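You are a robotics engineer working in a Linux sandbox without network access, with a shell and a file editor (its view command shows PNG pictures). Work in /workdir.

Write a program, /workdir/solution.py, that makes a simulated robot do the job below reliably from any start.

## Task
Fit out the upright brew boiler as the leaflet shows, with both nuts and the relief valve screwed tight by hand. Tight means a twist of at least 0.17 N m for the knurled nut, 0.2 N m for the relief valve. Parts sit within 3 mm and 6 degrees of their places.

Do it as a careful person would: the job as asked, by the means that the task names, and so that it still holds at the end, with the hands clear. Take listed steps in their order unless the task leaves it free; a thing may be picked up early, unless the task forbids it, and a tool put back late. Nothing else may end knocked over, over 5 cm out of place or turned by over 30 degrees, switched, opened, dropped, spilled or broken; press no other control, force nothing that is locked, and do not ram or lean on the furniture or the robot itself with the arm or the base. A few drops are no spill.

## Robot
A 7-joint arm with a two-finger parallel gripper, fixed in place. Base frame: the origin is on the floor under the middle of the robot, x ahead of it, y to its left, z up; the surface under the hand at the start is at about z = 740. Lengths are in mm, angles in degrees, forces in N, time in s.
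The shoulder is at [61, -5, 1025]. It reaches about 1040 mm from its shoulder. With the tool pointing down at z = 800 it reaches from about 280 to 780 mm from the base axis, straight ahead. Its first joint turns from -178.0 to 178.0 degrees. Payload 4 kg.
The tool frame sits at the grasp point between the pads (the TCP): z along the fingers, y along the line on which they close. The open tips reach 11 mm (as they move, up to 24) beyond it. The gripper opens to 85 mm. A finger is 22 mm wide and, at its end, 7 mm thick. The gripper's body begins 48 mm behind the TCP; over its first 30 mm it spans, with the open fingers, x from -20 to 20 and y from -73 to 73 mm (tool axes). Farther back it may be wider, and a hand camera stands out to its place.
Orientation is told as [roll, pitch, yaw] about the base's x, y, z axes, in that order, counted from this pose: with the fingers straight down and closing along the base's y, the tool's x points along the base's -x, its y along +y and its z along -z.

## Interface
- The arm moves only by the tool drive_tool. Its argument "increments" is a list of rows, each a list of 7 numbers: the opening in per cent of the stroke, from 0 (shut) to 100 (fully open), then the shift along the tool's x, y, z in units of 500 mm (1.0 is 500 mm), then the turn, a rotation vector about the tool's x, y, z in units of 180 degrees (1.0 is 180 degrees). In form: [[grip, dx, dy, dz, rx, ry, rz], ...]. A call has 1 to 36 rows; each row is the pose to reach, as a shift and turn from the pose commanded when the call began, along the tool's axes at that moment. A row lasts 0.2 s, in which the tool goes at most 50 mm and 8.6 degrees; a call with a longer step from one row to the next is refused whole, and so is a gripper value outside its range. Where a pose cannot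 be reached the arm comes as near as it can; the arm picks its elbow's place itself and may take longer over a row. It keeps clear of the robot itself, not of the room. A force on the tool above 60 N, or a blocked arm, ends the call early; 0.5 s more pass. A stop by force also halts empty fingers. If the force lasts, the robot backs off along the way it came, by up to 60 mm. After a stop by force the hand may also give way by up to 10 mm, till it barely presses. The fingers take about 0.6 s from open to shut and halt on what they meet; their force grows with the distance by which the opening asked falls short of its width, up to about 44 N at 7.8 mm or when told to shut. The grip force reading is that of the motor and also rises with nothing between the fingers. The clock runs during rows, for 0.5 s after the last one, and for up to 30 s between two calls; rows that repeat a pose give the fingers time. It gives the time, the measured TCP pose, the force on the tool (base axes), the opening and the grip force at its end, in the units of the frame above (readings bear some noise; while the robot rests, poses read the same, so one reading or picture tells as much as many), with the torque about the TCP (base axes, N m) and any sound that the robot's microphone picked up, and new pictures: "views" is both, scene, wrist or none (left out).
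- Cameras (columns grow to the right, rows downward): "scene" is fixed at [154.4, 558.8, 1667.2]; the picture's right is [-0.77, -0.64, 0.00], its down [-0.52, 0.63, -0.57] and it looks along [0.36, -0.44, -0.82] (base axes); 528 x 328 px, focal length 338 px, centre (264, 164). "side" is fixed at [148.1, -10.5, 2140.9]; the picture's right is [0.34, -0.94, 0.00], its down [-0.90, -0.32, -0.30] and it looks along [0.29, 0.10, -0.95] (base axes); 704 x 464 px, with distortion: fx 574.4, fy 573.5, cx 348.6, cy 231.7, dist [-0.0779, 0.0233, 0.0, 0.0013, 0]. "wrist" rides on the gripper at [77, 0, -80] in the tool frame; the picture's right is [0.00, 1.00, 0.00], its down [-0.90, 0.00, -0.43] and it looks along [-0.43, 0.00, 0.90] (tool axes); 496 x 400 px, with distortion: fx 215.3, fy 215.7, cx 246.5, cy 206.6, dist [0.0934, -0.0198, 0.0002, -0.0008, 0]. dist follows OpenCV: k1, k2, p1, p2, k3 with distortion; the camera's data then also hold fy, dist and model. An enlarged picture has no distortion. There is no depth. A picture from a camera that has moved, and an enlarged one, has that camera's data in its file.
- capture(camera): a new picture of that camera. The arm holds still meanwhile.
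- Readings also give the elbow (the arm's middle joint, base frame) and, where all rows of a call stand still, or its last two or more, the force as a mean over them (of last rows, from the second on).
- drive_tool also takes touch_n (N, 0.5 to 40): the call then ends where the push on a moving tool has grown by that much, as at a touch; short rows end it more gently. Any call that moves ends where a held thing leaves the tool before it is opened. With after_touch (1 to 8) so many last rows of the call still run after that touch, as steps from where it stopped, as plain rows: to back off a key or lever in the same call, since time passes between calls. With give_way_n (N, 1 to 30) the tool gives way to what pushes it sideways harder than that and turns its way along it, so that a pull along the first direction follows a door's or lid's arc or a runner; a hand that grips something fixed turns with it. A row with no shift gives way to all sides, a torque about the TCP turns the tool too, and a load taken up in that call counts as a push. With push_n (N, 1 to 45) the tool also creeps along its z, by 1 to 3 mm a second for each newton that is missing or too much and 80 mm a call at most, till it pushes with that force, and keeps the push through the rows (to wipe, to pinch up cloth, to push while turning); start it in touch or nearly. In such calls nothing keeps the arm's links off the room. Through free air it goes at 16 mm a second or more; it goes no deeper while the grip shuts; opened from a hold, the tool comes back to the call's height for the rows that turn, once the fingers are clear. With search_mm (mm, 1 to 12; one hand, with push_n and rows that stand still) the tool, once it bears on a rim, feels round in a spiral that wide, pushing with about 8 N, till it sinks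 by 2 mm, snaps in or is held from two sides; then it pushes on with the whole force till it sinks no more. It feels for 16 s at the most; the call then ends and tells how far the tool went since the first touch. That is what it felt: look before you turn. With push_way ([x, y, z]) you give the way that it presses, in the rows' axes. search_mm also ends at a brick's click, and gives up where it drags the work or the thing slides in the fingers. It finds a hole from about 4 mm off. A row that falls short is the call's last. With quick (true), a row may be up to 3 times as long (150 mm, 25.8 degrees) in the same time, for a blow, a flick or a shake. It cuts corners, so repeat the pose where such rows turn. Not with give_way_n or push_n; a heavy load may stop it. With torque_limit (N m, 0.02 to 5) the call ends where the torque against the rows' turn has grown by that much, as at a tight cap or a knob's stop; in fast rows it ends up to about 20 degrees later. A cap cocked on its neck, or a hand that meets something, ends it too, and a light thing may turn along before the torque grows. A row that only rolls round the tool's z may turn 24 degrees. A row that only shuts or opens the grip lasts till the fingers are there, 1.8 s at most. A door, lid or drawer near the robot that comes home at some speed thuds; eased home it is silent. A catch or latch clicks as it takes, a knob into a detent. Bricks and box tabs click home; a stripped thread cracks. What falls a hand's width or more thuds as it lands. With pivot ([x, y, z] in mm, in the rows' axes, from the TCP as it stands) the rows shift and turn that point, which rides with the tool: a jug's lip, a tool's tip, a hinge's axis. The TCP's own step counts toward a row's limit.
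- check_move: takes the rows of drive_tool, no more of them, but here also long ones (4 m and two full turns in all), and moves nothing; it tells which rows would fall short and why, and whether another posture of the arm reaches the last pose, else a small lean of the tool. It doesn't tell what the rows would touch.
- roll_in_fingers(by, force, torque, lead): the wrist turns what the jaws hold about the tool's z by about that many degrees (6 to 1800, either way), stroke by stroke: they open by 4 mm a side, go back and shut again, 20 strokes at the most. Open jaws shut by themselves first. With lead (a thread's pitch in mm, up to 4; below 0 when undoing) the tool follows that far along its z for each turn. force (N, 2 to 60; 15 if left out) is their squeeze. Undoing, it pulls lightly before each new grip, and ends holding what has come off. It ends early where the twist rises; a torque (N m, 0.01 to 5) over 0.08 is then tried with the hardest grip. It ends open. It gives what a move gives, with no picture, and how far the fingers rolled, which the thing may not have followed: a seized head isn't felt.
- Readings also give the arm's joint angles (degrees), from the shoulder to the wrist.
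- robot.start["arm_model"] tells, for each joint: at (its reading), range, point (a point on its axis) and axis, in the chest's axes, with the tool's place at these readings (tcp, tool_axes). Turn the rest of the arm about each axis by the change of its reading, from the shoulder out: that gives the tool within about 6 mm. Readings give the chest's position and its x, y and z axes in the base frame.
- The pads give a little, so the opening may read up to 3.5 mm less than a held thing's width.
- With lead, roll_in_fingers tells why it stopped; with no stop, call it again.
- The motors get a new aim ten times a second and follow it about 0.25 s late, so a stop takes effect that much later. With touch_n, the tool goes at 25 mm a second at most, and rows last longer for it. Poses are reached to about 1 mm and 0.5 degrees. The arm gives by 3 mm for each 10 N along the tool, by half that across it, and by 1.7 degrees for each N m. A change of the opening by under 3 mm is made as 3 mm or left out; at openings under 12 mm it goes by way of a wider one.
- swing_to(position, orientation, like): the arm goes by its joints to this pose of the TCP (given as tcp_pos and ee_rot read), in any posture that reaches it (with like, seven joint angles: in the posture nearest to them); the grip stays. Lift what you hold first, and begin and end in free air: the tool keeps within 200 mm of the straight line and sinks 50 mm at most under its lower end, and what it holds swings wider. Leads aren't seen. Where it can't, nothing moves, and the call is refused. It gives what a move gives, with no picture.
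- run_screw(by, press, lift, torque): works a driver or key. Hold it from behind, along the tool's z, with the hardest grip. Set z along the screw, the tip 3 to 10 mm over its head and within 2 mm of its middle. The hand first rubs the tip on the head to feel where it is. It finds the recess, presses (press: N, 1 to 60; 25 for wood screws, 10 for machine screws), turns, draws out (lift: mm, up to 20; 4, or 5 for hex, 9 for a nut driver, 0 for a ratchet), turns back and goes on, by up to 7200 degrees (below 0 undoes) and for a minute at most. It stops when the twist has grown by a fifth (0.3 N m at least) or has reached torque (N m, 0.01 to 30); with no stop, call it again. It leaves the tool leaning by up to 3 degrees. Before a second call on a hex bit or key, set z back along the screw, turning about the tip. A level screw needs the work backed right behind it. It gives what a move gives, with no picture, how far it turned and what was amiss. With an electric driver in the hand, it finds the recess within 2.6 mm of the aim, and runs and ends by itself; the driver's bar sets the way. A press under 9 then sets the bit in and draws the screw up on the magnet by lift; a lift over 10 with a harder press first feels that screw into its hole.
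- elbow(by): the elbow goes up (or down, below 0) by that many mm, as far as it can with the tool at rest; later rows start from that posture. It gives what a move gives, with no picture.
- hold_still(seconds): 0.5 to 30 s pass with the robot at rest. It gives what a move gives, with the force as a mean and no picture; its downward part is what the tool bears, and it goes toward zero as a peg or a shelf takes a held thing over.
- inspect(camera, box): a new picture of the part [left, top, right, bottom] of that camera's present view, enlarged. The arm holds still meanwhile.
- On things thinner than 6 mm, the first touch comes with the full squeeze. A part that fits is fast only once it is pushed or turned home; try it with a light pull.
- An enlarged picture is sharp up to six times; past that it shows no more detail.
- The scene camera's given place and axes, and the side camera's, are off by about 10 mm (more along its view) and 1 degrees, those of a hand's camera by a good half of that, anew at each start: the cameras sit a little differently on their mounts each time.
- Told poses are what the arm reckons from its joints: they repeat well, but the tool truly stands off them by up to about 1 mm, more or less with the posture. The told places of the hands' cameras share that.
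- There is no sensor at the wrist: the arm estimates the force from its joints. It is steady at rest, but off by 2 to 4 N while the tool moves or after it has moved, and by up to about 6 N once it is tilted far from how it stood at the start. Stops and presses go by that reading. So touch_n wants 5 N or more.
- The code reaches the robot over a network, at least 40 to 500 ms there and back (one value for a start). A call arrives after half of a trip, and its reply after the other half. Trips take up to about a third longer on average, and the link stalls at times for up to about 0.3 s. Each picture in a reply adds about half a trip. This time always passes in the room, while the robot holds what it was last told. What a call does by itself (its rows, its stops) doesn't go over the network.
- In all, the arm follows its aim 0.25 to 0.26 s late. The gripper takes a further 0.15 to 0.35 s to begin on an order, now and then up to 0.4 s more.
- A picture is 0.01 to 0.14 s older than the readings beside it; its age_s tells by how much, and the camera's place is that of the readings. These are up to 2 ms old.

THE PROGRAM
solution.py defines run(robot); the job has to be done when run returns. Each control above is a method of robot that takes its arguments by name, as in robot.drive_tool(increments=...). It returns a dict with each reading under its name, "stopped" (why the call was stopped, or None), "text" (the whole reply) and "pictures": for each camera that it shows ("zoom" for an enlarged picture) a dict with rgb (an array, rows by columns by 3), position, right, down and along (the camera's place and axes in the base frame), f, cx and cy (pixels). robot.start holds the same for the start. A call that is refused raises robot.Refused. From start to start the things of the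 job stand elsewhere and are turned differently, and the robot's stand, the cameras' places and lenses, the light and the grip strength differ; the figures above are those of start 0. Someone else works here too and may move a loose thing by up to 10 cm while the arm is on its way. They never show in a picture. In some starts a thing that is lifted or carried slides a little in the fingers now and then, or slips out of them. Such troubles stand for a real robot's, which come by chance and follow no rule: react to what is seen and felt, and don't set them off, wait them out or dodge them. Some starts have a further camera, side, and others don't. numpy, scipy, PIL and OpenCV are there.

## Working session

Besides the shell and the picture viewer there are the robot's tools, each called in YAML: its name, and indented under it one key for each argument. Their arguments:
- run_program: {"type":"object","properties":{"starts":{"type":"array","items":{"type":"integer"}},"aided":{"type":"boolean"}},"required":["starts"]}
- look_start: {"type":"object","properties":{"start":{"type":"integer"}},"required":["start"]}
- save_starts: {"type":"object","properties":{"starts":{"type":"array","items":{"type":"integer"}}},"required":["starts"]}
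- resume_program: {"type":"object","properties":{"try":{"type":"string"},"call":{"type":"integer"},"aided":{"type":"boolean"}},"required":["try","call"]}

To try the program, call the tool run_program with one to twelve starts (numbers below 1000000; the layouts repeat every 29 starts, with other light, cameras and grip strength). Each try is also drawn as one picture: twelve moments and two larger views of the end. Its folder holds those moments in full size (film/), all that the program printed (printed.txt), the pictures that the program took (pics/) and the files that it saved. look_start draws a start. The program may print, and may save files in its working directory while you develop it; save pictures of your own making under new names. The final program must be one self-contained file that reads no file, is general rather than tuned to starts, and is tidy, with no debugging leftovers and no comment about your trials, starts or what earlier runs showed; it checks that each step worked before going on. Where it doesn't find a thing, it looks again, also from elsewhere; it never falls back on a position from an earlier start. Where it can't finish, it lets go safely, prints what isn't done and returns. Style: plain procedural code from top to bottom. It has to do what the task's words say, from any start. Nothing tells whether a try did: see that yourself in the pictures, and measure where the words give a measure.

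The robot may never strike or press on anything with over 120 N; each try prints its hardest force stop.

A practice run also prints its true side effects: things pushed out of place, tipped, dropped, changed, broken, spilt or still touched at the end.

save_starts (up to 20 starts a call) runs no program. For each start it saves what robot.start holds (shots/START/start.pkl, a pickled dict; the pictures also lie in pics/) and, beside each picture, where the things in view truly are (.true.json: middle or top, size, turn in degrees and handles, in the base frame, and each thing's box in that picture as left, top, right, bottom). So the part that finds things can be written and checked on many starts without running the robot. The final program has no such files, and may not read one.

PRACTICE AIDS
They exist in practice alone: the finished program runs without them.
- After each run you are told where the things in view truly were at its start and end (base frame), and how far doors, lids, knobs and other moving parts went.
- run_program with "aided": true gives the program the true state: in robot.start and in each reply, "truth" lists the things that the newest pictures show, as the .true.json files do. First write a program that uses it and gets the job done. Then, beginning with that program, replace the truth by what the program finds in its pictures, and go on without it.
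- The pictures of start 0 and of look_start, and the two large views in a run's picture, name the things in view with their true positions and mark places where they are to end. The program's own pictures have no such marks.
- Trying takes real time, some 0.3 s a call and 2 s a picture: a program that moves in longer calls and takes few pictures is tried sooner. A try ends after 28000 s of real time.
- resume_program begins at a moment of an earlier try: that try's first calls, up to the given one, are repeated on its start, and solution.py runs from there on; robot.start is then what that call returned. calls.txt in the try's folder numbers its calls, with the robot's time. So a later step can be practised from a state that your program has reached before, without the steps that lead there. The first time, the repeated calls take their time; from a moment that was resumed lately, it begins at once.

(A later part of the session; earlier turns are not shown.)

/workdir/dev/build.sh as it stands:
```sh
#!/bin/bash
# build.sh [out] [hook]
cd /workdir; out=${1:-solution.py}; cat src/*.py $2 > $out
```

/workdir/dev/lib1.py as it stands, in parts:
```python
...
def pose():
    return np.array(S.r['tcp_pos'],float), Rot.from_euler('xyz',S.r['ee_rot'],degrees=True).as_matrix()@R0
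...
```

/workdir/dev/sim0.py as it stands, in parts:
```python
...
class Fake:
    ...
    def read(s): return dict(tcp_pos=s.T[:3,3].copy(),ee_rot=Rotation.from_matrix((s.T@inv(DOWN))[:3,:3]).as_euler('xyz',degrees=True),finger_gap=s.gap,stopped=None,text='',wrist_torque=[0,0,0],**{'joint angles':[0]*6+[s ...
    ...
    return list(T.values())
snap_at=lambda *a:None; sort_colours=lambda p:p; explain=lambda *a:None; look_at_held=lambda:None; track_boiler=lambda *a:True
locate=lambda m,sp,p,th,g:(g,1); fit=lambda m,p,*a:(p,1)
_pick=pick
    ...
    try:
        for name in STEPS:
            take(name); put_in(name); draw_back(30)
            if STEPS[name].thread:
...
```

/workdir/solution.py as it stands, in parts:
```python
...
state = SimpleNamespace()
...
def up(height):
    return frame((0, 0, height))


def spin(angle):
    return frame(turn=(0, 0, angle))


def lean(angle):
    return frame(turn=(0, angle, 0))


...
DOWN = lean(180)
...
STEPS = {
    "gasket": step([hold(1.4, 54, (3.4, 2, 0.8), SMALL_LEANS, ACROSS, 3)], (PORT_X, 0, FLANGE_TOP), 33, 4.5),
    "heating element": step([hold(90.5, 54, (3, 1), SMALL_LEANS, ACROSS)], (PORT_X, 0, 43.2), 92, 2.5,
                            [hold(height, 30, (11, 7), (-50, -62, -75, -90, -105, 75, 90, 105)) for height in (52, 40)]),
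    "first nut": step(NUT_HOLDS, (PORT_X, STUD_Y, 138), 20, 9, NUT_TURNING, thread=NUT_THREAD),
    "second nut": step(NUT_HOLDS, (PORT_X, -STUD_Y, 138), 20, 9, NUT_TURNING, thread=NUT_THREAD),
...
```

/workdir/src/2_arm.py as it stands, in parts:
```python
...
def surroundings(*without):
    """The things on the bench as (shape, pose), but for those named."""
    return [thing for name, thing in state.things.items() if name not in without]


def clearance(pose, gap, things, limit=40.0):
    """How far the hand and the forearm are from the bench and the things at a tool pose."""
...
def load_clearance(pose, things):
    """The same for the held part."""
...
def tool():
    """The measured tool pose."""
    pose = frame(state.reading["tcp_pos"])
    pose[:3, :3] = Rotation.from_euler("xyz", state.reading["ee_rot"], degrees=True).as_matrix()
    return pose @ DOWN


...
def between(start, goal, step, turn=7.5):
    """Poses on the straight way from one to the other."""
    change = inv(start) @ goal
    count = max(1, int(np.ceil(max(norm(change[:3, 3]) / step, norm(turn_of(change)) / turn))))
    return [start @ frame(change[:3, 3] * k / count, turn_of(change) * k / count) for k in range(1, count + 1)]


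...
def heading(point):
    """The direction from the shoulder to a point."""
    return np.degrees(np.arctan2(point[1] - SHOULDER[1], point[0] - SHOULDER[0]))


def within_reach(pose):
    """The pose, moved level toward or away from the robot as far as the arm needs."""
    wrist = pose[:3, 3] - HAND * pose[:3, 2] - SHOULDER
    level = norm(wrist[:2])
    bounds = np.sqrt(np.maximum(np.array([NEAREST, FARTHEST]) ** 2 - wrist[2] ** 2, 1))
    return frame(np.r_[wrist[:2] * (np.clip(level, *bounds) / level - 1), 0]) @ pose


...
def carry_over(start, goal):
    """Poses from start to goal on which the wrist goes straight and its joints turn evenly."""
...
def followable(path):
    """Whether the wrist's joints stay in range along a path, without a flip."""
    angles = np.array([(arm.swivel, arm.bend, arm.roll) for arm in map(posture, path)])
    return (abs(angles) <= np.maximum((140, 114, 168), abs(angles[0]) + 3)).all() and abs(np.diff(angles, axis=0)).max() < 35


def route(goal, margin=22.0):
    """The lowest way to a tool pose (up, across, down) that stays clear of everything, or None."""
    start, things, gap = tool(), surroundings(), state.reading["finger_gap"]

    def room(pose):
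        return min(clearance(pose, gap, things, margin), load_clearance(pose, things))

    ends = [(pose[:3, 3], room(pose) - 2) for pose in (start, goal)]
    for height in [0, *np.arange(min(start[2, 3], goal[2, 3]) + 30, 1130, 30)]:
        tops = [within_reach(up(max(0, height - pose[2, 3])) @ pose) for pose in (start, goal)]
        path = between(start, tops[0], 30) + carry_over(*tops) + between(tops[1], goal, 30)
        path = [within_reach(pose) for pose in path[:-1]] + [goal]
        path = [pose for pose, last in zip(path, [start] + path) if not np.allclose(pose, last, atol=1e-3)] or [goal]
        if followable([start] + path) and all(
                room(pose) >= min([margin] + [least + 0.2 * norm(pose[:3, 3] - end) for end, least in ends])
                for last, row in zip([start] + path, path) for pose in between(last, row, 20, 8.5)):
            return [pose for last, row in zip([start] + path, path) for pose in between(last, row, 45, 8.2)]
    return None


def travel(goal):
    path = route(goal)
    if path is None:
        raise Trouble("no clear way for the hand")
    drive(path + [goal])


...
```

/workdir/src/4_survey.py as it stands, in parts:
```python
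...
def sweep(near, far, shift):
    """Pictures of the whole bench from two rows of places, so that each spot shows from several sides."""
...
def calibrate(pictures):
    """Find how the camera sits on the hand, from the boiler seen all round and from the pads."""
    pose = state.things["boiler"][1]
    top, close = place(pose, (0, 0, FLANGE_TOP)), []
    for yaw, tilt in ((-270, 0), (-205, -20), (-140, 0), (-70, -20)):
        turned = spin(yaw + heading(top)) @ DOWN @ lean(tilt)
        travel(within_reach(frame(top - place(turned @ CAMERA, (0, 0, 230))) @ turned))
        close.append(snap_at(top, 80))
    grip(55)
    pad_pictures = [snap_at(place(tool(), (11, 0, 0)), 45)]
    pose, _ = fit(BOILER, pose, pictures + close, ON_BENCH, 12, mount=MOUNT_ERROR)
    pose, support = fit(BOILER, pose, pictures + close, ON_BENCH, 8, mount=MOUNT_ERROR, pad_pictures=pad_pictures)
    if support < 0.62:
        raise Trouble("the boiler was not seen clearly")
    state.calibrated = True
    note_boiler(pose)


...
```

```bash
cd /workdir; python - <<'EOF'
p='src/2_arm.py'; s=open(p).read()
old=s[s.index("def route(goal"):s.index("def travel(goal)")]
new='''def route(goal, margin=22.0):
    """The lowest way to a tool pose (back, up, across, down) that stays clear of everything, or None."""
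    start, things, gap = tool(), surroundings(), state.reading["finger_gap"]

    def room(pose):
        return min(clearance(pose, gap, things, margin), load_clearance(pose, things))

    ends = [(pose[:3, 3], room(pose) - 2) for pose in (start, goal)]
    for back, height in product((0, 40, 80), [0, *np.arange(min(start[2, 3], goal[2, 3]) + 30, 1130, 30)]):
        out = start @ up(-back)
        tops = [within_reach(up(max(0, height - pose[2, 3])) @ pose) for pose in (out, goal)]
        path = between(start, out, 30) + between(out, tops[0], 30) + carry_over(*tops) + between(tops[1], goal, 30)
        path = [within_reach(pose) for pose in path[:-1]] + [goal]
        path = [pose for pose, last in zip(path, [start] + path) if not np.allclose(pose, last, atol=1e-3)] or [goal]
        if followable([start] + path) and all(
                room(pose) >= min([margin] + [least + 0.2 * norm(pose[:3, 3] - end) for end, least in ends])
                for last, row in zip([start] + path, path) for pose in between(last, row, 20, 8.5)):
            return [pose for last, row in zip([start] + path, path) for pose in between(last, row, 45, 8.2)]
    return None


'''
s=s.replace(old,new); open(p,'w').write(s)
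p='src/4_survey.py'; s=open(p).read()
s=s.replace('''    for yaw, tilt in ((-270, 0), (-205, -20), (-140, 0), (-70, -20)):
        turned = spin(yaw + heading(top)) @ DOWN @ lean(tilt)
''','''    for yaw, slant in ((90, 0), (155, 22), (220, 0), (290, 22)):
        turned = spin(heading(top)) @ lean(-slant) @ spin(yaw) @ DOWN
''')
open(p,'w').write(s)
p='dev/sim0.py'; s=open(p).read()
s=s.replace("""    try:
        for name in STEPS:""","""    try:
        keep=dict(state.things); state.things={}; state.cast=0
        for rows in ((490, 600, 0), (640, 430, 70), (400, 680, -60))[:1+2*(seed==7)]: sweep(*rows)
        state.things={'boiler':keep['boiler']}; calibrate([]); state.things=keep
        for name in STEPS:""").replace("snap_at=lambda *a:None;","snap=snap_at=lambda *a:None;").replace("fit=lambda m,p,*a:(p,1)","fit=lambda m,p,*a,**k:(p,1)")
open(p,'w').write(s)
EOF
(python dev/sim0.py "range(0,10)" > tmp/a.txt &  python dev/sim0.py "range(10,20)" > tmp/b.txt; wait); cat tmp/a.txt tmp/b.txt; dev/build.sh solution.py dev/hook_log.py
```

```text
0 310s cpu 6 gask(a0 s0) elem(a0 s0) nut(a0 s0) [281/0] nut(a0 s0) [281/0] prob(a0 s0) wash(a0 s0) valv(a90 s15) valv(a75 s18) valv(a0 s0) [281/0]
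1 293s cpu 5 gask(a6 s6) elem(a0 s0) nut(a0 s0) [281/0] nut(a0 s0) [281/0] prob(a0 s0) wash(a0 s0) valv(a60 s33) valv(a0 s0) [281/0]
2 297s cpu 5 gask(a0 s0) elem(a0 s0) nut(a0 s0) [281/0] nut(a0 s0) [281/0] prob(a0 s0) wash(a0 s0) valv(a60 s33) valv(a0 s0) [281/0]
3 316s cpu 6 gask(a18 s18) elem(a0 s0) nut(a0 s0) [281/0] nut(a0 s0) [281/0] prob(a0 s0) wash(a6 s6) valv(a90 s3) valv(a75 s18) valv(a0 s0) [281/0]
4 296s cpu 5 gask(a18 s18) elem(a0 s0) nut(a0 s0) [281/0] nut(a0 s0) [281/0] prob(a0 s0) wash(a6 s6) valv(a60 s20) valv(a0 s0) [281/0]
5 298s cpu 6 gask(a0 s0) elem(a0 s0) nut(a12 s12) [281/0] nut(a0 s0) [281/0] prob(a6 s6) wash(a0 s0) valv(a60 s33) valv(a6 s6) [281/0]
6 292s cpu 5 gask(a0 s0) elem(a0 s0) nut(a0 s0) [281/0] nut(a0 s0) [281/0] prob(a12 s12) wash(a6 s6) valv(a75 s15) valv(a6 s6) [281/0]
7 282s cpu 5 gask(a0 s0) elem(a0 s0) nut(a0 s0) [281/0] nut(a0 s0) [281/0] prob(a0 s0) wash(a0 s0) valv(a45 s33) valv(a0 s0) [281/0]
8 299s cpu 6 gask(a0 s0) elem(a0 s0) nut(a28 s5) [281/0] nut(a0 s0) [281/0] prob(a0 s0) wash(a0 s0) valv(a60 s33) valv(a0 s0) [281/0]
9 294s cpu 9 gask(a12 s12) elem(a62 s23) elem(a75 s8) elem(a0 s0) nut(a6 s6) [281/0] nut(a0 s0) [281/0] prob(a0 s0) wash(a0 s0) valv(a75 s18) FAIL relief valve Trouble('no clear way for the hand') @['take', 'park', 'travel']
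10 325s cpu 5 gask(a18 s18) elem(a75 s12) elem(a0 s0) nut(a0 s0) [281/0] nut(a0 s0) [281/0] prob(a0 s0) wash(a0 s0) valv(a60 s33) valv(a0 s0) [281/0]
11 287s cpu 6 gask(a0 s0) elem(a0 s0) nut(a0 s0) [281/0] nut(a0 s28) [281/0] prob(a0 s0) wash(a12 s12) valv(a60 s33) valv(a12 s12) [125/12]
12 311s cpu 6 gask(a0 s0) elem(a0 s0) nut(a0 s0) [281/0] nut(a0 s0) [281/0] prob(a0 s0) wash(a0 s0) valv(a90 s3) valv(a60 s33) valv(a0 s0) [281/0]
13 285s cpu 5 gask(a0 s0) elem(a12 s12) nut(a0 s0) [281/0] nut(a0 s0) [281/0] prob(a0 s0) wash(a0 s0) valv(a60 s33) valv(a0 s0) [281/0]
14 291s cpu 5 gask(a0 s0) elem(a0 s0) nut(a0 s0) [281/0] nut(a28 s9) [281/0] prob(a0 s0) wash(a0 s0) valv(a75 s18) valv(a0 s0) [281/0]
15 311s cpu 6 gask(a0 s0) elem(a18 s18) nut(a0 s0) [281/0] nut(a28 s9) [281/0] prob(a0 s0) wash(a0 s0) valv(a105 s12) valv(a60 s33) valv(a0 s0) [281/0]
16 292s cpu 5 gask(a0 s0) elem(a0 s0) nut(a0 s0) [281/0] nut(a0 s0) [281/0] prob(a0 s0) wash(a0 s0) valv(a60 s16) valv(a0 s0) [281/0]
17 290s cpu 4 gask(a0 s0) elem(a0 s0) nut(a0 s0) [281/0] nut(a0 s0) [281/0] prob(a0 s0) wash(a0 s0) valv(a60 s33) valv(a0 s0) [281/0]
18 294s cpu 5 gask(a0 s0) elem(a0 s0) nut(a0 s0) [281/0] nut(a0 s0) [281/0] prob(a0 s0) wash(a0 s0) valv(a75 s18) valv(a0 s0) [281/0]
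19 283s cpu 7 gask(a12 s12) elem(a6 s6) nut(a6 s6) [281/0] nut(a0 s0) [281/0] prob(a6 s6) wash(a12 s12) valv(a75 s18) valv(a12 s12) [93/6]
```

run_program:
  starts: [1,2,5,17]
  aided: true

```text
start 1: the program ran to its end; ended at 7170 s after 6991 calls; force stops 0; side effects: none; picture: runs/010_start1/film.png
truly, at the start (base frame, mm): upright brew boiler middle [601.0, 154.0, 816.0], turned -60.0 degrees; flange gasket middle [629.0, 450.0, 757.0], turned -84.0 degrees; coiled heating element middle [723.0, -123.0, 790.0], turned -103.0 degrees; thermostat probe middle [638.0, -55.0, 787.0], turned -79.0 degrees; copper washer middle [636.0, 365.0, 757.0], turned -84.0 degrees; knurled nut middle [456.0, 539.0, 746.0], turned 103.0 degrees; knurled nut middle [500.0, 411.0, 754.0], turned -34.0 degrees; relief valve middle [447.0, -25.0, 752.0], turned -95.0 degrees; kitting board middle [604.0, -113.0, 790.0], turned -79.0 degrees
truly, at the end (base frame, mm): upright brew boiler middle [604.0, 153.0, 816.0], turned -59.0 degrees; flange gasket middle [592.0, 172.0, 867.0], turned -59.0 degrees; coiled heating element middle [593.0, 171.0, 833.0], turned -58.0 degrees; thermostat probe middle [638.0, -55.0, 787.0], turned -79.0 degrees; copper washer middle [636.0, 365.0, 757.0], turned -84.0 degrees; knurled nut middle [623.0, 190.0, 884.0], turned 132.0 degrees; knurled nut middle [500.0, 411.0, 754.0], turned -34.0 degrees; relief valve middle [447.0, -25.0, 752.0], turned -95.0 degrees; leaflet middle [838.0, 290.0, 873.0], turned -86.0 degrees; kitting board middle [591.0, 400.0, 748.0], turned -84.0 degrees; kitting board middle [604.0, -113.0, 790.0], turned -79.0 degrees
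1953 Trouble with the first nut: the first nut does not get tight.
5083 Trouble with the first nut: the first nut does not get tight.
7170 Trouble with the first nut: the first nut does not get tight.

start 2: the program ran to its end; ended at 1835 s after 1409 calls; force stops 0; side effects: none; picture: runs/010_start2/film.png
truly, at the start (base frame, mm): upright brew boiler middle [566.0, 125.0, 816.0], turned 131.0 degrees; flange gasket middle [609.0, 423.0, 757.0], turned -90.0 degrees; coiled heating element middle [587.0, -252.0, 790.0], turned 119.0 degrees; thermostat probe middle [584.0, -92.0, 787.0], turned -75.0 degrees; copper washer middle [605.0, 338.0, 757.0], turned -90.0 degrees; knurled nut middle [391.0, 293.0, 746.0], turned -10.0 degrees; knurled nut middle [541.0, 320.0, 754.0], turned -4.0 degrees; relief valve middle [332.0, -68.0, 752.0], turned -64.0 degrees; kitting board middle [554.0, -152.0, 790.0], turned -75.0 degrees; leaflet middle [799.0, 46.0, 873.0], turned -88.0 degrees
truly, at the end (base frame, mm): upright brew boiler middle [566.0, 124.0, 816.0], turned 130.0 degrees; flange gasket middle [580.0, 108.0, 867.0], turned -49.0 degrees; coiled heating element middle [580.0, 107.0, 833.0], turned 130.0 degrees; thermostat probe middle [584.0, -92.0, 787.0], turned -75.0 degrees; copper washer middle [605.0, 338.0, 757.0], turned -90.0 degrees; knurled nut middle [553.0, 84.0, 884.0], turned 180.0 degrees; knurled nut middle [541.0, 320.0, 754.0], turned -4.0 degrees; relief valve middle [332.0, -68.0, 752.0], turned -64.0 degrees; leaflet middle [799.0, 46.0, 873.0], turned -88.0 degrees; kitting board middle [554.0, -152.0, 790.0], turned -75.0 degrees; kitting board middle [564.0, 378.0, 748.0], turned -90.0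 degrees
679 Trouble with the first nut: the first nut does not get tight.
1214 Trouble with the first nut: the first nut does not get tight.
1835 Trouble with the first nut: the first nut does not get tight.

start 5: the program ran to its end; ended at 1174 s after 625 calls; force stops 0; side effects: none; picture: runs/010_start5/film.png
truly, at the start (base frame, mm): upright brew boiler middle [704.0, 129.0, 816.0], turned 78.0 degrees; flange gasket middle [643.0, 377.0, 757.0], turned -93.0 degrees; coiled heating element middle [520.0, -122.0, 790.0], turned 171.0 degrees; thermostat probe middle [759.0, -59.0, 787.0], turned -65.0 degrees; copper washer middle [636.0, 293.0, 757.0], turned -93.0 degrees; knurled nut middle [638.0, 516.0, 746.0], turned -104.0 degrees; knurled nut middle [594.0, 309.0, 754.0], turned -83.0 degrees; relief valve middle [577.0, -19.0, 752.0], turned 28.0 degrees
truly, at the end (base frame, mm): upright brew boiler middle [704.0, 129.0, 816.0], turned 78.0 degrees; flange gasket middle [699.0, 107.0, 867.0], turned -102.0 degrees; coiled heating element middle [700.0, 108.0, 833.0], turned -103.0 degrees; thermostat probe middle [759.0, -59.0, 787.0], turned -65.0 degrees; copper washer middle [636.0, 293.0, 757.0], turned -93.0 degrees; knurled nut middle [664.0, 115.0, 884.0], turned -53.0 degrees; knurled nut middle [594.0, 309.0, 754.0], turned -83.0 degrees; relief valve middle [577.0, -19.0, 752.0], turned 28.0 degrees; kitting board middle [597.0, 335.0, 748.0], turned -93.0 degrees; kitting board middle [738.0, -123.0, 790.0], turned -65.0 degrees; leaflet middle [1003.0, 127.0, 873.0], turned -89.0 degrees
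452 Trouble with the first nut: the first nut does not get tight.
847 Trouble with the first nut: the first nut does not get tight.
1174 Trouble with the first nut: the first nut does not get tight.

start 17: the program ran to its end; ended at 5175 s after 3562 calls; force stops 0; side effects: none; picture: runs/010_start17/film.png
truly, at the start (base frame, mm): upright brew boiler middle [616.0, 63.0, 816.0], turned -102.0 degrees; flange gasket middle [648.0, 354.0, 757.0], turned -96.0 degrees; coiled heating element middle [418.0, -5.0, 790.0], turned 118.0 degrees; thermostat probe middle [627.0, -165.0, 787.0], turned -111.0 degrees; copper washer middle [636.0, 269.0, 757.0], turned -96.0 degrees; knurled nut middle [420.0, 244.0, 746.0], turned -101.0 degrees; knurled nut middle [373.0, 142.0, 746.0], turned -13.0 degrees; relief valve middle [368.0, -107.0, 752.0], turned -138.0 degrees; kitting board middle [600.0, 313.0, 748.0], turned -96.0 degrees
truly, at the end (base frame, mm): upright brew boiler middle [618.0, 59.0, 816.0], turned -103.0 degrees; flange gasket middle [624.0, 81.0, 867.0], turned -103.0 degrees; coiled heating element middle [623.0, 81.0, 833.0], turned 77.0 degrees; thermostat probe middle [627.0, -165.0, 787.0], turned -111.0 degrees; copper washer middle [636.0, 269.0, 757.0], turned -96.0 degrees; knurled nut middle [658.0, 73.0, 884.0], turned -72.0 degrees; knurled nut middle [373.0, 142.0, 746.0], turned -13.0 degrees; relief valve middle [368.0, -107.0, 752.0], turned -138.0 degrees; leaflet middle [826.0, 70.0, 873.0], turned -88.0 degrees; kitting board middle [600.0, 313.0, 748.0], turned -96.0 degrees; kitting board middle [568.0, -196.0, 790.0], turned -111.0 degrees
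1747 Trouble with the first nut: the first nut does not get tight.
3737 Trouble with the first nut: the first nut does not get tight.
5175 Trouble with the first nut: the first nut does not get tight.
```

```bash
cd /workdir; grep -n "" runs/010_start5/log.txt | sed -n '28,190p' | cut -c1-250
```

```text
28:  48.8 #26     snap 11
29:  48.8 #27     . drive n=11 g=85.0  -> [714.5, 144.7, 993.4] [0.1, 0.0, -129.1] gap 85.3 F [-1.3, 0.4, 2.2] T [-0.25, -0.29, 0.05] q [ 11  60  -6  19   6 102  37]  
30:  51.8 #28     snap 12
31:  51.8 #29     . drive n=13 g=85.0  -> [646.8, 138.5, 982.2] [21.2, -7.4, -60.0] gap 85.3 F [0.0, 1.0, 1.0] T [-0.31, -0.12, 0.11] q [ -1  30 -23  85  19  45  94]  
32:  55.3 #30     snap 13
33:  55.3 #31     . drive n=1 g=55.0  -> [646.9, 138.6, 982.0] [21.1, -7.3, -60.0] gap 55.2 F [0.1, 0.8, 0.9] T [-0.29, -0.11, 0.12] q [ -1  30 -23  85  19  45  94]  
34:  56.7 #32     snap 14
35:  56.7 #32     < locate heating element [ 519.7 -121.9  793. ] yaw 171.2 tilt 0.0 sure 0.67 truth [([520.0, -122.0, 790.0], 171.0, 0)] cpu 3.5
36:  56.7 #32     < locate gasket [643.3 377.5 754.9] yaw 86.7 tilt 0.0 sure 0.79 truth [([643.0, 377.0, 757.0], -93.0, 0)] cpu 1.7
37:  56.7 #32     < locate thermostat probe [760.5 -59.4 786.4] yaw -5.9 tilt 5.2 sure 0.58 truth [([759.0, -59.0, 787.0], -65.0, 0)] cpu 1.1
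38:  56.7 #32     < locate relief valve [576.  -17.9 750.9] yaw -32.0 tilt 94.0 sure 0.65 truth [([577.0, -19.0, 752.0], 28.0, 93)] cpu 5.2
39:  56.7 #32     < locate first nut [638.5 515.7 744.9] yaw 3.0 tilt 0.0 sure 0.85 truth [([638.0, 516.0, 746.0], -104.0, 0), ([594.0, 309.0, 754.0], -83.0, 0)] cpu 0.8
40:  56.7 #32     < locate first nut [593.6 309.2 751.6] yaw 5.1 tilt 0.0 sure 0.69 truth [([638.0, 516.0, 746.0], -104.0, 0), ([594.0, 309.0, 754.0], -83.0, 0)] cpu 0.7
41:  56.7 #32     < locate copper washer [635.4 292.5 754.3] yaw -99.6 tilt 7.7 sure 0.87 truth [([636.0, 293.0, 757.0], -93.0, 0)] cpu 0.8
42:  56.7 #32   < survey 
43:        boiler [704.4 129.5 814.8] yaw 77.7 tilt 0.3
44:        board 1 [ 738.5 -122.8  790. ] yaw -65.4 tilt 0.0
45:        board 2 [597.6 335.1 747.9] yaw -93.1 tilt 0.0
46:        leaflet [1005.9  124.   871.4] yaw -90.0 tilt 55.0
47:        heating element [ 519.7 -121.9  793. ] yaw 171.2 tilt 0.0
48:        gasket [643.3 377.5 754.9] yaw 86.7 tilt 0.0
49:        thermostat probe [760.5 -59.4 786.4] yaw -5.9 tilt 5.2
50:        relief valve [576.  -17.9 750.9] yaw -32.0 tilt 94.0
51:        first nut [638.5 515.7 744.9] yaw 3.0 tilt 0.0
52:        second nut [593.6 309.2 751.6] yaw 5.1 tilt 0.0
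53:        copper washer [635.4 292.5 754.3] yaw -99.6 tilt 7.7
54: cam [ 7.3  4.4 -2.5] [-0.02, -0.12, 0.06] cpu 21.3
55:  56.7 #32   > take gasket
56:  56.7 #32     < plan_grasp gasket parking None slant 0 goal [643.3 377.5 771.6] cpu 0.0
57:  56.7 #33     . drive n=19 g=55.0  -> [553.1, 382.3, 887.3] [0.1, -0.1, 176.7] gap 55.2 F [-0.4, 0.0, 1.1] T [-0.25, 0.01, 0.13] q [ 41  50   8  57  -6  73 -38]  
58:  78.9 #34     snap 15
59:  78.9 #35     . drive n=5 g=55.0  -> [643.6, 377.2, 888.4] [0.2, 0.0, 176.7] gap 55.2 F [-1.4, 0.3, 0.6] T [-0.22, -0.3, 0.05] q [ 34  65   8  26  -7  89 -34]  
60:  80.9 #36     snap 16
61:  80.9 #36     < locate gasket [643.1 377.5 756.4] yaw 87.0 tilt 0.0 sure 0.81 truth [([643.0, 377.0, 757.0], -93.0, 0)] cpu 0.2
62:  80.9 #36     < plan_grasp gasket parking None slant 0 goal [643.1 377.5 773.1] cpu 0.0
63:  80.9 #36     > pick gasket
64:  80.9 #37       . drive n=1 g=66.0  -> [643.1, 377.5, 888.2] [-0.1, 0.0, 176.7] gap 65.9 F [-2.2, -0.1, 1.3] T [-0.17, -0.28, 0.02] q [ 34  64   8  27  -7  89 -34]  
65:  82.4 #38       . drive n=3 g=66.0  -> [643.4, 376.6, 816.9] [-0.1, 0.1, 176.7] gap 65.9 F [-0.2, 0.4, 0.4] T [-0.25, -0.07, 0.11] q [ 35  66   7  36  -7  78 -34]  
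66:  83.6 #39       . drive n=3 g=66.0  -> [643.5, 378.1, 792.0] [0.0, 0.0, 177.2] gap 66.4 F [0.3, 1.3, 0.4] T [-0.41, -0.08, 0.06] q [ 35  68   7  37  -7  76 -33]  
67:  84.9 #40       . drive n=2 g=66.0  -> [642.9, 377.3, 790.7] [0.0, 0.0, 177.2] gap 66.4 F [-0.4, 1.1, 0.9] T [-0.35, -0.12, 0.11] q [ 35  68   7  37  -7  75 -33]  
68:  85.9 #41       . drive n=2 g=66.0  -> [642.9, 377.3, 790.6] [0.0, 0.0, 176.7] gap 66.4 F [-1.1, 0.3, 1.3] T [-0.26, -0.24, 0.18] q [ 35  68   7  37  -7  75 -34]  
69:  86.9 #42       . drive n=2 g=66.0  -> [642.9, 377.6, 791.8] [0.0, 0.0, 177.2] gap 66.4 F [-1.4, -0.8, 1.4] T [0.01, -0.34, 0.27] q [ 35  68   7  37  -7  75 -33]  
70:  87.9 #43       . drive n=5 g=66.0 {'touch_n': 8} -> [643.7, 377.5, 773.0] [0.0, 0.0, 176.7] gap 65.9 F [-0.2, -0.1, 0.7] T [-0.15, -0.1, 0.02] q [ 35  69   7  38  -7  73 -34]  
71:  89.6 #44       . drive n=1 g=51.0  -> [643.8, 377.6, 773.2] [0.0, 0.0, 176.7] gap 54.0 F [-0.1, 0.1, 0.7] T [-0.18, -0.08, 0.04] q [ 35  69   7  38  -7  74 -34]  
72:  91.1 #45       . drive n=3 g=51.0  -> [643.7, 377.5, 807.7] [0.0, 0.0, 176.7] gap 54.0 F [-1.4, 0.6, 0.2] T [-0.23, -0.33, 0.09] q [ 35  67   7  36  -7  77 -34]  
73:  92.3 #45   > put_in gasket
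74:  92.3 #46     . drive n=11 g=51.0  -> [634.5, 152.9, 996.6] [0.2, -0.1, 167.6] gap 54.0 F [0.8, 1.5, 2.2] T [-0.27, 0.07, 0.0] q [ 19  42   9  54  -6  85 -24]  
75:  95.1 #47     snap 17
76:  95.1 #47       fit boiler [704.4 129.2 814.8] yaw 77.7 tilt 0.3 moved [-0.3 -0.   0. ] [ 0. -0.  0.] support 0.92
77:  95.1 #47     < track_boiler True [704.7 129.3 739. ] yaw 77.7 tilt 0.3 truth [([704.0, 129.0, 816.0], 78.0, 0)] cpu 0.1
78:  95.1 #48     snap 18
79:  95.1 #48     fit gasket [-0.6 -0.  16.3] yaw -24.5 tilt 179.9 moved [0.1 0.  0.2] [ 0.  -0.  -0.2] support 0.83
80:  95.1 #48     held moved [-0.  -0.1 -0.2] [ 0.  -0.   0.2] world [633.9 153.  980.3] yaw 77.7 tilt 0.2 truth [([634.0, 154.0, 981.0], -102.0, 0)]
81:  95.1 #49     . drive n=5 g=51.0  -> [701.2, 107.7, 915.1] [-0.4, 0.4, 167.6] gap 54.0 F [-0.1, 1.4, 1.4] T [-0.4, -0.05, 0.06] q [ 12  53   8  46  -7  80 -18]  
82:  97.4 #50     . drive n=2 g=51.0  -> [699.4, 107.4, 915.7] [0.1, 0.4, 167.6] gap 54.0 F [0.7, -0.4, 2.2] T [0.0, 0.18, 0.14] q [ 13  53   9  47  -7  80 -19]  
83:  98.4 #51     . drive n=2 g=51.0  -> [699.3, 107.2, 916.1] [-0.4, 0.4, 167.6] gap 54.0 F [0.6, -0.2, 2.0] T [-0.09, 0.08, 0.13] q [ 12  53   8  47  -7  80 -18]  
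84:  99.4 #52     . drive n=2 g=51.0  -> [700.8, 107.0, 915.8] [0.1, -0.1, 167.6] gap 54.0 F [0.2, -0.7, 2.1] T [-0.1, -0.14, 0.11] q [ 12  54   8  45  -7  82 -19]  
85: 100.4 #53     . drive n=2 g=51.0  -> [699.5, 107.2, 916.2] [-0.4, 0.4, 167.6] gap 54.0 F [0.0, -0.4, 1.4] T [0.01, -0.12, -0.04] q [ 12  53   8  47  -7  80 -18]  
86: 101.4 #54     . drive n=14 g=51.0 {'touch_n': 6} -> [700.0, 107.5, 885.4] [0.1, 0.4, 167.6] gap 54.0 F [-2.3, 0.7, 1.8] T [-0.12, -0.31, 0.07] q [ 13  54   8  50  -7  76 -18] stopped in row 14: the force on the tool changed by as much as was aske
87: 105.1 #55     . drive n=1 g=62.0  -> [700.0, 107.4, 885.3] [0.1, 0.4, 167.6] gap 62.9 F [-2.1, 0.6, 1.1] T [-0.14, -0.32, 0.06] q [ 13  54   8  50  -7  76 -18]  
88: 106.3 #56   . drive n=2 g=62.0  -> [699.9, 107.5, 915.7] [0.1, 0.4, 167.6] gap 62.9 F [1.0, -0.1, -0.2] T [-0.1, 0.06, 0.06] q [ 12  53   8  47  -7  80 -19]  
89: 107.3 #56   > check gasket
90: 107.3 #57     . drive n=5 g=62.0  -> [611.3, 126.4, 999.9] [-0.3, 0.0, 167.6] gap 62.9 F [-1.3, -0.1, 1.6] T [-0.04, -0.23, 0.15] q [ 17  37   8  62  -5  81 -22]  
91: 109.0 #58     snap 19
92: 109.0 #59     . drive n=5 g=62.0  -> [699.5, 107.4, 997.3] [0.1, -0.2, 167.7] gap 62.9 F [-1.0, -1.2, 0.2] T [-0.02, -0.09, -0.03] q [ 12  53   8  32  -7  96 -19]  
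93: 110.8 #60     snap 20
94: 110.8 #60     fit gasket [699.6 106.8 865.7] yaw 77.7 tilt 3.1 moved [-0.5 -0.2 -0.7] [ 1.4 -2.7 -0. ] support 0.85
95: 110.8 #60 > install heating element
96: 110.8 #60   > take heating element
97: 110.8 #60     < plan_grasp heating element parking None slant 0 goal [ 519.7 -121.9  846.6] cpu 0.0
98: 110.8 #61     . drive n=14 g=62.0  -> [533.9, -32.6, 942.1] [-0.3, -0.2, 81.1] gap 62.9 F [-1.1, 0.6, 1.7] T [-0.25, -0.17, 0.04] q [ 14  29  28  91 -15  64 -81]  
99: 114.5 #62     snap 21
100: 114.5 #63     . drive n=4 g=62.0  -> [520.3, -122.2, 940.4] [0.3, 0.3, 81.2] gap 62.9 F [0.1, 0.7, 0.6] T [-0.26, -0.1, 0.1] q [  4  30  29  90 -15  64 -70]  
101: 116.1 #64     snap 22
102: 116.1 #64     < locate heating element [ 519.8 -122.1  792.9] yaw 171.5 tilt 0.0 sure 0.66 truth [([520.0, -122.0, 790.0], 171.0, 0)] cpu 0.6
103: 116.1 #64     < plan_grasp heating element parking None slant 0 goal [ 519.8 -122.1  846.6] cpu 0.0
104: 116.1 #64     > pick heating element
105: 116.1 #65       . drive n=1 g=66.0  -> [520.3, -122.2, 940.5] [0.3, 0.3, 81.2] gap 66.8 F [-0.1, 0.7, 0.8] T [-0.26, -0.1, 0.1] q [  4  30  29  90 -15  64 -70]  
106: 118.2 #66       . drive n=3 g=66.0  -> [519.6, -122.2, 898.3] [0.0, -0.2, 81.5] gap 66.8 F [-0.9, 0.3, 0.7] T [-0.18, -0.16, -0.05] q [  3  32  28  94 -17  58 -68]  
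107: 119.5 #67       . drive n=4 g=66.0  -> [519.9, -122.1, 864.9] [0.0, -0.1, 81.5] gap 66.8 F [1.2, 0.6, 1.0] T [-0.14, 0.13, 0.17] q [  2  35  26  97 -19  53 -66]  
108: 120.9 #68       . drive n=5 g=66.0 {'touch_n': 8} -> [520.4, -122.1, 846.4] [0.0, 0.3, 81.5] gap 66.8 F [-1.4, -0.3, 1.4] T [-0.12, -0.39, 0.03] q [  2  37  26  98 -20  50 -66]  
109: 122.5 #69       . drive n=1 g=0.0  -> [520.0, -121.8, 846.2] [-0.2, 0.4, 81.5] gap 54.0 F [-1.4, -0.2, 1.2] T [-0.09, -0.31, 0.09] q [  2  37  26  98 -20  50 -66]  
110: 124.2 #70       . drive n=3 g=0.0  -> [520.2, -122.2, 881.0] [-0.1, 0.3, 81.6] gap 54.0 F [1.1, 0.8, -5.0] T [-0.25, 0.14, 0.13] q [  3  34  27  96 -18  55 -68]  
111: 125.4 #70   > put_in heating element
112: 125.4 #71     . drive n=16 g=0.0  -> [633.5, 152.0, 995.9] [-0.1, 0.6, 167.8] gap 54.0 F [-0.2, 1.5, -2.5] T [-0.24, -0.05, 0.16] q [ 17  41   6  55  -4  83 -25]  
113: 129.4 #72     snap 23
114: 129.4 #72       fit boiler [704.2 129.4 814.8] yaw 77.7 tilt 0.3 moved [0.2 0.3 0. ] [-0.   0.  -0.1] support 0.86
115: 129.4 #72     < track_boiler True [704.5 129.6 739. ] yaw 77.7 tilt 0.3 truth [([704.0, 129.0, 816.0], 78.0, 0)] cpu 0.1
116: 129.4 #73     snap 24
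117: 129.4 #73     fit heating element [ 0.1  0.1 53.3] yaw 81.7 tilt 179.7 moved [-0.5  0.2  0.2] [-0.  -0.  -0.2] support 0.75
118: 129.4 #73     held moved [ 0.3 -0.5 -0.2] [-0.  -0.   0.2] world [634.1 151.8 942.6] yaw -102.4 tilt 0.3 truth [([634.0, 152.0, 940.0], -103.0, 0)]
119: 129.4 #74     . drive n=10 g=0.0  -> [699.3, 108.1, 981.0] [-0.5, 0.4, 167.9] gap 54.0 F [0.3, 0.4, -1.7] T [-0.23, 0.03, 0.1] q [ 11  52   6  37  -5  91 -20]  
120: 132.5 #75     . drive n=2 g=0.0  -> [698.1, 107.6, 981.7] [0.1, 0.3, 167.8] gap 54.0 F [-0.1, -0.3, -3.2] T [-0.09, -0.02, 0.16] q [ 11  52   6  37  -4  91 -20]  
121: 133.6 #76     . drive n=2 g=0.0  -> [699.4, 108.2, 981.3] [-0.4, 0.8, 167.8] gap 54.0 F [-0.1, 3.5, -3.8] T [-0.48, -0.2, 0.16] q [ 11  51   6  38  -5  90 -20]  
122: 134.6 #77     . drive n=2 g=0.0  -> [698.6, 107.6, 981.1] [-0.1, 0.7, 168.2] gap 54.0 F [0.3, 1.7, -2.2] T [-0.32, -0.07, 0.13] q [ 11  51   6  38  -4  90 -20]  
123: 135.7 #78     . drive n=2 g=0.0  -> [698.6, 108.0, 981.6] [-0.1, 0.4, 167.9] gap 54.0 F [-0.3, 0.1, -3.1] T [-0.22, -0.06, 0.02] q [ 11  52   6  37  -5  91 -20]  
124: 136.7 #79     . drive n=36 g=0.0 {'touch_n': 6} -> [698.8, 108.1, 891.2] [-0.1, 0.3, 167.9] gap 54.0 F [0.8, 0.2, -2.1] T [-0.23, 0.2, 0.11] q [ 12  54   6  50  -5  76 -19]  
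125: 144.6 #80     . drive n=1 g=0.0 {'touch_n': 6} -> [698.7, 107.9, 890.4] [-0.6, 0.9, 167.9] gap 54.0 F [0.9, 0.5, -1.0] T [-0.22, 0.14, 0.07] q [ 11  53   5  51  -5  75 -19]  
126: 145.4 #81     . drive n=1 g=62.0  -> [698.8, 107.7, 889.3] [-0.6, 0.9, 167.9] gap 62.4 F [1.5, 0.6, 0.0] T [-0.18, 0.21, 0.12] q [ 11  53   5  51  -5  75 -19]  
127: 146.9 #82   . drive n=3 g=62.0  -> [698.1, 107.6, 919.6] [-0.6, 0.9, 167.9] gap 62.4 F [1.7, 0.4, 0.3] T [-0.24, 0.11, -0.01] q [ 11  52   6  48  -5  79 -19]  
128: 148.1 #82   > check heating element
129: 148.1 #83     . drive n=5 g=62.0  -> [611.2, 126.9, 1008.5] [0.2, -0.2, 167.8] gap 62.4 F [0.6, 1.0, 2.8] T [-0.16, 0.04, 0.17] q [ 16  37   6  60  -3  83 -23]  
130: 149.7 #84     snap 25
131: 149.7 #85     . drive n=5 g=62.0  -> [699.2, 107.8, 1007.6] [0.2, -0.3, 167.9] gap 62.4 F [-1.0, 0.4, 0.9] T [-0.26, -0.21, 0.06] q [ 11  53   6  29  -5  98 -20]  
132: 151.5 #86     snap 26
133: 151.5 #86     fit heating element [699.7 108.6 836.4] yaw -102.6 tilt 0.5 moved [-1.1 -0.3  0.2] [-0.5  0.3 -0.3] support 0.92
134: 151.5 #86 > install first nut
135: 151.5 #86   > take first nut
136: 151.5 #86     < plan_grasp first nut parking None slant 12 goal [634.6 513.3 766.3] cpu 0.3
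137: 151.5 #87     . drive n=15 g=62.0  -> [548.9, 456.8, 822.8] [0.2, 12.3, -146.9] gap 62.4 F [0.8, 0.7, 2.4] T [-0.1, 0.02, 0.09] q [ 44  52  -1  68   5  48 -14]  
138: 156.5 #88     snap 27
139: 156.5 #89     . drive n=5 g=62.0  -> [621.4, 504.3, 842.1] [-0.2, 12.0, -147.2] gap 62.4 F [1.3, 0.3, 3.0] T [-0.08, 0.18, 0.11] q [ 42  65  -2  35   3  68 -11]  
140: 159.0 #90     snap 28
141: 159.0 #90     < locate first nut [638.  515.3 745.1] yaw 15.1 tilt 0.0 sure 0.62 truth [([638.0, 516.0, 746.0], -104.0, 0), ([594.0, 309.0, 754.0], -83.0, 0)] cpu 0.2
142: 159.0 #90     < plan_grasp first nut parking None slant 12 goal [634.6 512.2 766.5] cpu 0.2
143: 159.0 #90     > pick first nut
144: 159.0 #91       . drive n=1 g=36.0  -> [621.4, 505.4, 842.0] [-0.2, 12.0, -147.2] gap 36.4 F [1.3, -0.5, 2.3] T [-0.02, 0.05, 0.12] q [ 42  65  -2  35   3  68 -11]  
145: 160.9 #92       . drive n=3 g=36.0  -> [630.8, 507.8, 792.5] [0.4, 12.1, -134.6] gap 36.4 F [1.3, 0.0, 0.4] T [-0.16, 0.13, 0.14] q [40 70 -5 35  4 64  2]  
146: 162.1 #93       . drive n=2 g=36.0  -> [632.1, 509.7, 783.7] [-0.1, 11.9, -134.8] gap 36.4 F [0.3, 0.4, 0.6] T [-0.21, -0.03, 0.14] q [40 71 -5 33  4 64  3]  
147: 163.1 #94       . drive n=2 g=36.0  -> [631.9, 509.6, 783.7] [-0.1, 11.9, -135.2] gap 36.4 F [0.6, 1.4, 0.4] T [-0.33, -0.01, 0.11] q [40 71 -5 33  4 64  2]  
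148: 164.2 #95       . drive n=2 g=36.0  -> [631.4, 509.0, 785.0] [-0.4, 12.3, -134.8] gap 36.4 F [0.4, 0.8, 1.3] T [-0.24, 0.04, 0.03] q [40 70 -5 34  4 63  3]  
149: 165.2 #96       . drive n=2 g=36.0  -> [632.6, 509.8, 784.2] [0.4, 12.1, -135.1] gap 36.4 F [1.3, 0.7, -0.3] T [-0.23, 0.1, 0.11] q [40 71 -4 33  4 64  2]  
150: 166.2 #97       . drive n=5 g=36.0 {'touch_n': 8} -> [633.9, 512.0, 765.2] [-0.1, 11.8, -134.8] gap 36.4 F [0.7, 0.4, 1.2] T [-0.13, -0.09, 0.21] q [40 73 -5 32  4 64  3]  
151: 167.8 #98       . drive n=1 g=0.0  -> [634.1, 512.2, 766.7] [-0.2, 12.0, -134.8] gap 24.8 F [0.0, 2.5, 4.9] T [-0.29, -0.21, 0.12] q [40 73 -5 32  4 63  3]  
152: 169.8 #99       . drive n=3 g=0.0  -> [634.1, 511.7, 801.4] [-0.1, 11.8, -134.8] gap 24.8 F [2.2, 0.3, -0.6] T [0.03, 0.21, 0.15] q [40 71 -5 30  4 67  3]  
153: 171.8 #99   > put_in first nut
154: 171.8 #100     . drive n=20 g=0.0  -> [714.3, 74.5, 982.5] [0.2, 11.7, -72.2] gap 24.8 F [0.4, 1.4, -0.3] T [-0.36, -0.07, 0.14] q [ -3  61 -23  22   8 101 100]  
155: 176.5 #101     snap 29
156: 176.5 #101       fit boiler [704.1 129.4 814.8] yaw 77.6 tilt 0.3 moved [0. 0. 0.] [-0.   0.  -0.1] support 0.85
157: 176.5 #101     < track_boiler True [704.4 129.6 739. ] yaw 77.6 tilt 0.3 truth [([704.0, 129.0, 816.0], 78.0, 0)] cpu 0.1
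158: 176.5 #102     snap 30
159: 176.5 #102     fit first nut [ 2.1  0.4 21. ] yaw 148.9 tilt 168.2 moved [ 0.9  0.7 -0.1] [ 0.  0. -0.] support 0.54
160: 176.5 #102     held moved [ 1.1 -0.2  0.3] [ 0. -0.  0.] world [712.8  80.6 962.3] yaw 77.6 tilt 0.3 truth [([713.0, 80.0, 962.0], -37.0, 1), ([594.0, 309.0, 754.0], -83.0, 0)]
161: 176.5 #103     . drive n=5 g=0.0  -> [665.2, 109.7, 922.8] [0.1, 12.2, -72.3] gap 24.8 F [0.1, 0.6, -0.8] T [-0.22, -0.04, 0.1] q [ -5  52 -24  53   7  79  96]  
162: 178.6 #104     . drive n=2 g=0.0  -> [665.1, 109.2, 923.1] [0.2, 11.5, -72.2] gap 24.8 F [-0.8, 0.3, 0.9] T [-0.23, -0.15, 0.06] q [ -5  52 -24  53   7  79  96]  
163: 179.6 #105     . drive n=2 g=0.0  -> [666.6, 109.9, 922.3] [0.5, 12.0, -72.2] gap 24.8 F [0.4, -0.4, -0.1] T [-0.09, -0.01, 0.05] q [ -5  52 -24  53   7  79  96]  
164: 180.6 #106     . drive n=2 g=0.0  -> [665.2, 109.1, 923.3] [-0.3, 11.8, -72.3] gap 24.8 F [1.2, 0.9, 1.3] T [-0.27, 0.01, 0.11] q [ -5  52 -24  52   7  80  96]  
165: 181.6 #107     . drive n=2 g=0.0  -> [665.1, 109.1, 923.7] [0.5, 11.9, -72.2] gap 24.8 F [0.9, 0.7, -0.6] T [-0.23, 0.02, 0.1] q [ -5  51 -24  54   7  78  96]  
166: 182.6 #108     . drive n=9 g=0.0 {'touch_n': 6} -> [665.7, 109.9, 911.1] [0.1, 11.9, -72.0] gap 24.8 F [-0.6, 1.2, 1.6] T [-0.31, -0.26, 0.12] q [ -5  52 -24  54   7  78  96] stopped in row 8: the force on the tool changed by as much as was aske
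167: 184.8 #109     . drive n=1 g=32.8  -> [665.7, 109.9, 911.1] [0.1, 11.9, -72.0] gap 32.3 F [-0.1, 1.2, 0.8] T [-0.35, -0.22, 0.13] q [ -5  52 -24  54   7  78  96]  
168: 186.0 #110   . drive n=2 g=32.8  -> [668.3, 104.1, 940.6] [0.2, 11.9, -72.0] gap 32.8 F [0.4, -0.1, 1.2] T [-0.1, -0.02, 0.08] q [ -5  52 -24  50   7  82  96]  
169: 187.1 #110   > tighten first nut
170: 187.1 #111     . drive n=8 g=32.8  -> [663.1, 115.2, 927.7] [-0.4, -0.1, -28.0] gap 32.8 F [-0.4, 0.9, 1.2] T [-0.2, -0.07, 0.04] q [  0  50 -28  55  22  79 129]  
171: 189.4 #112     . drive n=3 g=32.8  -> [664.4, 115.1, 903.3] [0.2, 0.0, -28.1] gap 32.3 F [0.4, 1.9, 1.0] T [-0.36, 0.01, 0.1] q [ -1  51 -28  58  22  75 128]  
172: 190.7 #113     . drive n=2 g=32.8  -> [664.4, 115.2, 903.5] [0.2, 0.0, -28.1] gap 32.3 F [0.5, 1.9, 1.0] T [-0.37, 0.03, 0.1] q [ -1  51 -28  58  22  75 128]  
173: 191.7 #114     . drive n=2 g=32.8  -> [663.3, 115.9, 903.0] [-0.2, -0.1, -28.4] gap 32.8 F [0.4, 1.9, 1.4] T [-0.39, -0.09, 0.07] q [ -1  51 -28  58  22  75 128]  
174: 192.7 #115     . drive n=2 g=32.8  -> [664.2, 115.4, 903.0] [-0.2, -0.1, -28.5] gap 32.8 F [1.1, 1.6, 0.7] T [-0.28, 0.03, 0.07] q [ -1  52 -28  58  22  76 128]  
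175: 193.7 #116     . drive n=1 g=0.0  -> [663.6, 115.5, 903.1] [0.2, 0.1, -28.4] gap 24.8 F [-1.9, -0.1, -0.3] T [-0.11, -0.08, 0.13] q [ -1  51 -28  58  22  75 128]  
176: 194.9 #117     . drive n=12 g=0.0 {'torque_limit': 0.3} -> [664.0, 114.8, 902.2] [0.0, -0.1, 49.5] gap 24.4 F [-0.8, -2.6, 1.5] T [-0.15, -0.08, 0.18] q [  36   60   67   60  -53   87 -113]  
177: 200.0 #118     . drive n=1 g=33.0  -> [664.1, 116.0, 902.4] [0.1, -0.1, 49.9] gap 33.2 F [1.3, 1.4, -0.6] T [-0.34, 0.08, 0.08] q [  36   60   67   60  -53   87 -113]  
178: 201.2 #119     . drive n=12 g=33.0  -> [663.7, 114.7, 902.7] [0.1, 0.1, -28.1] gap 33.2 F [0.5, 0.5, 0.5] T [-0.23, 0.04, 0.11] q [-11  61 -62  57  51  85 115]  
179: 206.0 #120     . drive n=2 g=33.0  -> [663.9, 116.1, 903.7] [0.1, 0.1, -28.4] gap 33.6 F [0.2, -0.2, 1.3] T [-0.13, 0.02, 0.14] q [-11  61 -62  57  50  85 114]  
180: 207.1 #121     . drive n=2 g=33.0  -> [663.9, 116.0, 903.5] [0.1, 0.1, -28.4] gap 33.6 F [0.4, -0.1, 1.2] T [-0.14, 0.04, 0.15] q [-11  61 -62  57  50  85 114]  
181: 208.1 #122     . drive n=2 g=33.0  -> [664.3, 115.3, 902.6] [-0.4, 0.0, -27.9] gap 33.2 F [0.1, 0.1, 1.0] T [-0.07, -0.03, -0.04] q [-10  61 -62  57  51  86 115]  
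182: 209.1 #123     . drive n=2 g=33.0  -> [664.5, 115.1, 904.0] [0.1, 0.1, -28.4] gap 33.2 F [0.5, 0.4, 1.2] T [-0.24, -0.11, 0.12] q [-11  61 -62  57  50  85 115]  
183: 210.1 #124     . drive n=1 g=0.0  -> [664.4, 115.1, 903.9] [0.1, 0.1, -28.4] gap 24.8 F [0.3, 0.5, 1.2] T [-0.28, -0.13, 0.09] q [-11  61 -62  57  50  85 115]  
184: 211.3 #125     . drive n=12 g=0.0 {'torque_limit': 0.3} -> [664.2, 115.3, 902.7] [-0.1, -0.3, 49.8] gap 24.4 F [-0.1, -0.1, 0.8] T [-0.28, -0.01, 0.1] q [  34   58   62   61  -48   85 -114]  
185: 216.1 #126     . drive n=1 g=33.0  -> [664.2, 115.3, 902.8] [-0.1, -0.2, 49.8] gap 33.2 F [0.2, 0.9, 0.7] T [-0.22, -0.05, 0.12] q [  34   58   61   61  -48   85 -114]  
186: 217.3 #127     . drive n=12 g=33.0  -> [663.8, 114.6, 903.5] [0.3, -0.1, -27.9] gap 33.2 F [0.2, 0.9, 2.4] T [-0.08, 0.07, 0.07] q [-12  63 -67  58  55  87 113]  
187: 222.1 #128     . drive n=2 g=33.0  -> [664.1, 116.0, 902.9] [-0.2, -0.1, -28.6] gap 33.2 F [-0.1, 0.9, 1.5] T [-0.14, -0.07, 0.1] q [-12  63 -67  57  55  88 112]  
188: 223.1 #129     . drive n=2 g=33.0  -> [663.7, 115.5, 902.8] [0.3, 0.0, -28.1] gap 33.2 F [0.8, 0.8, 1.9] T [-0.14, 0.12, 0.09] q [-12  63 -67  58  55  87 113]  
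189: 224.1 #130     . drive n=2 g=33.0  -> [663.7, 115.4, 904.4] [-0.2, -0.2, -28.1] gap 33.2 F [0.9, 1.6, 0.9] T [-0.27, 0.05, 0.0] q [-12  63 -67  57  55  88 113]  
190: 225.1 #131     . drive n=2 g=33.0  -> [664.6, 115.1, 902.5] [-0.3, 0.3, -28.1] gap 33.2 F [0.2, 1.5, 0.8] T [-0.24, -0.15, 0.02] q [-11  63 -67  56  55  88 113]  
```

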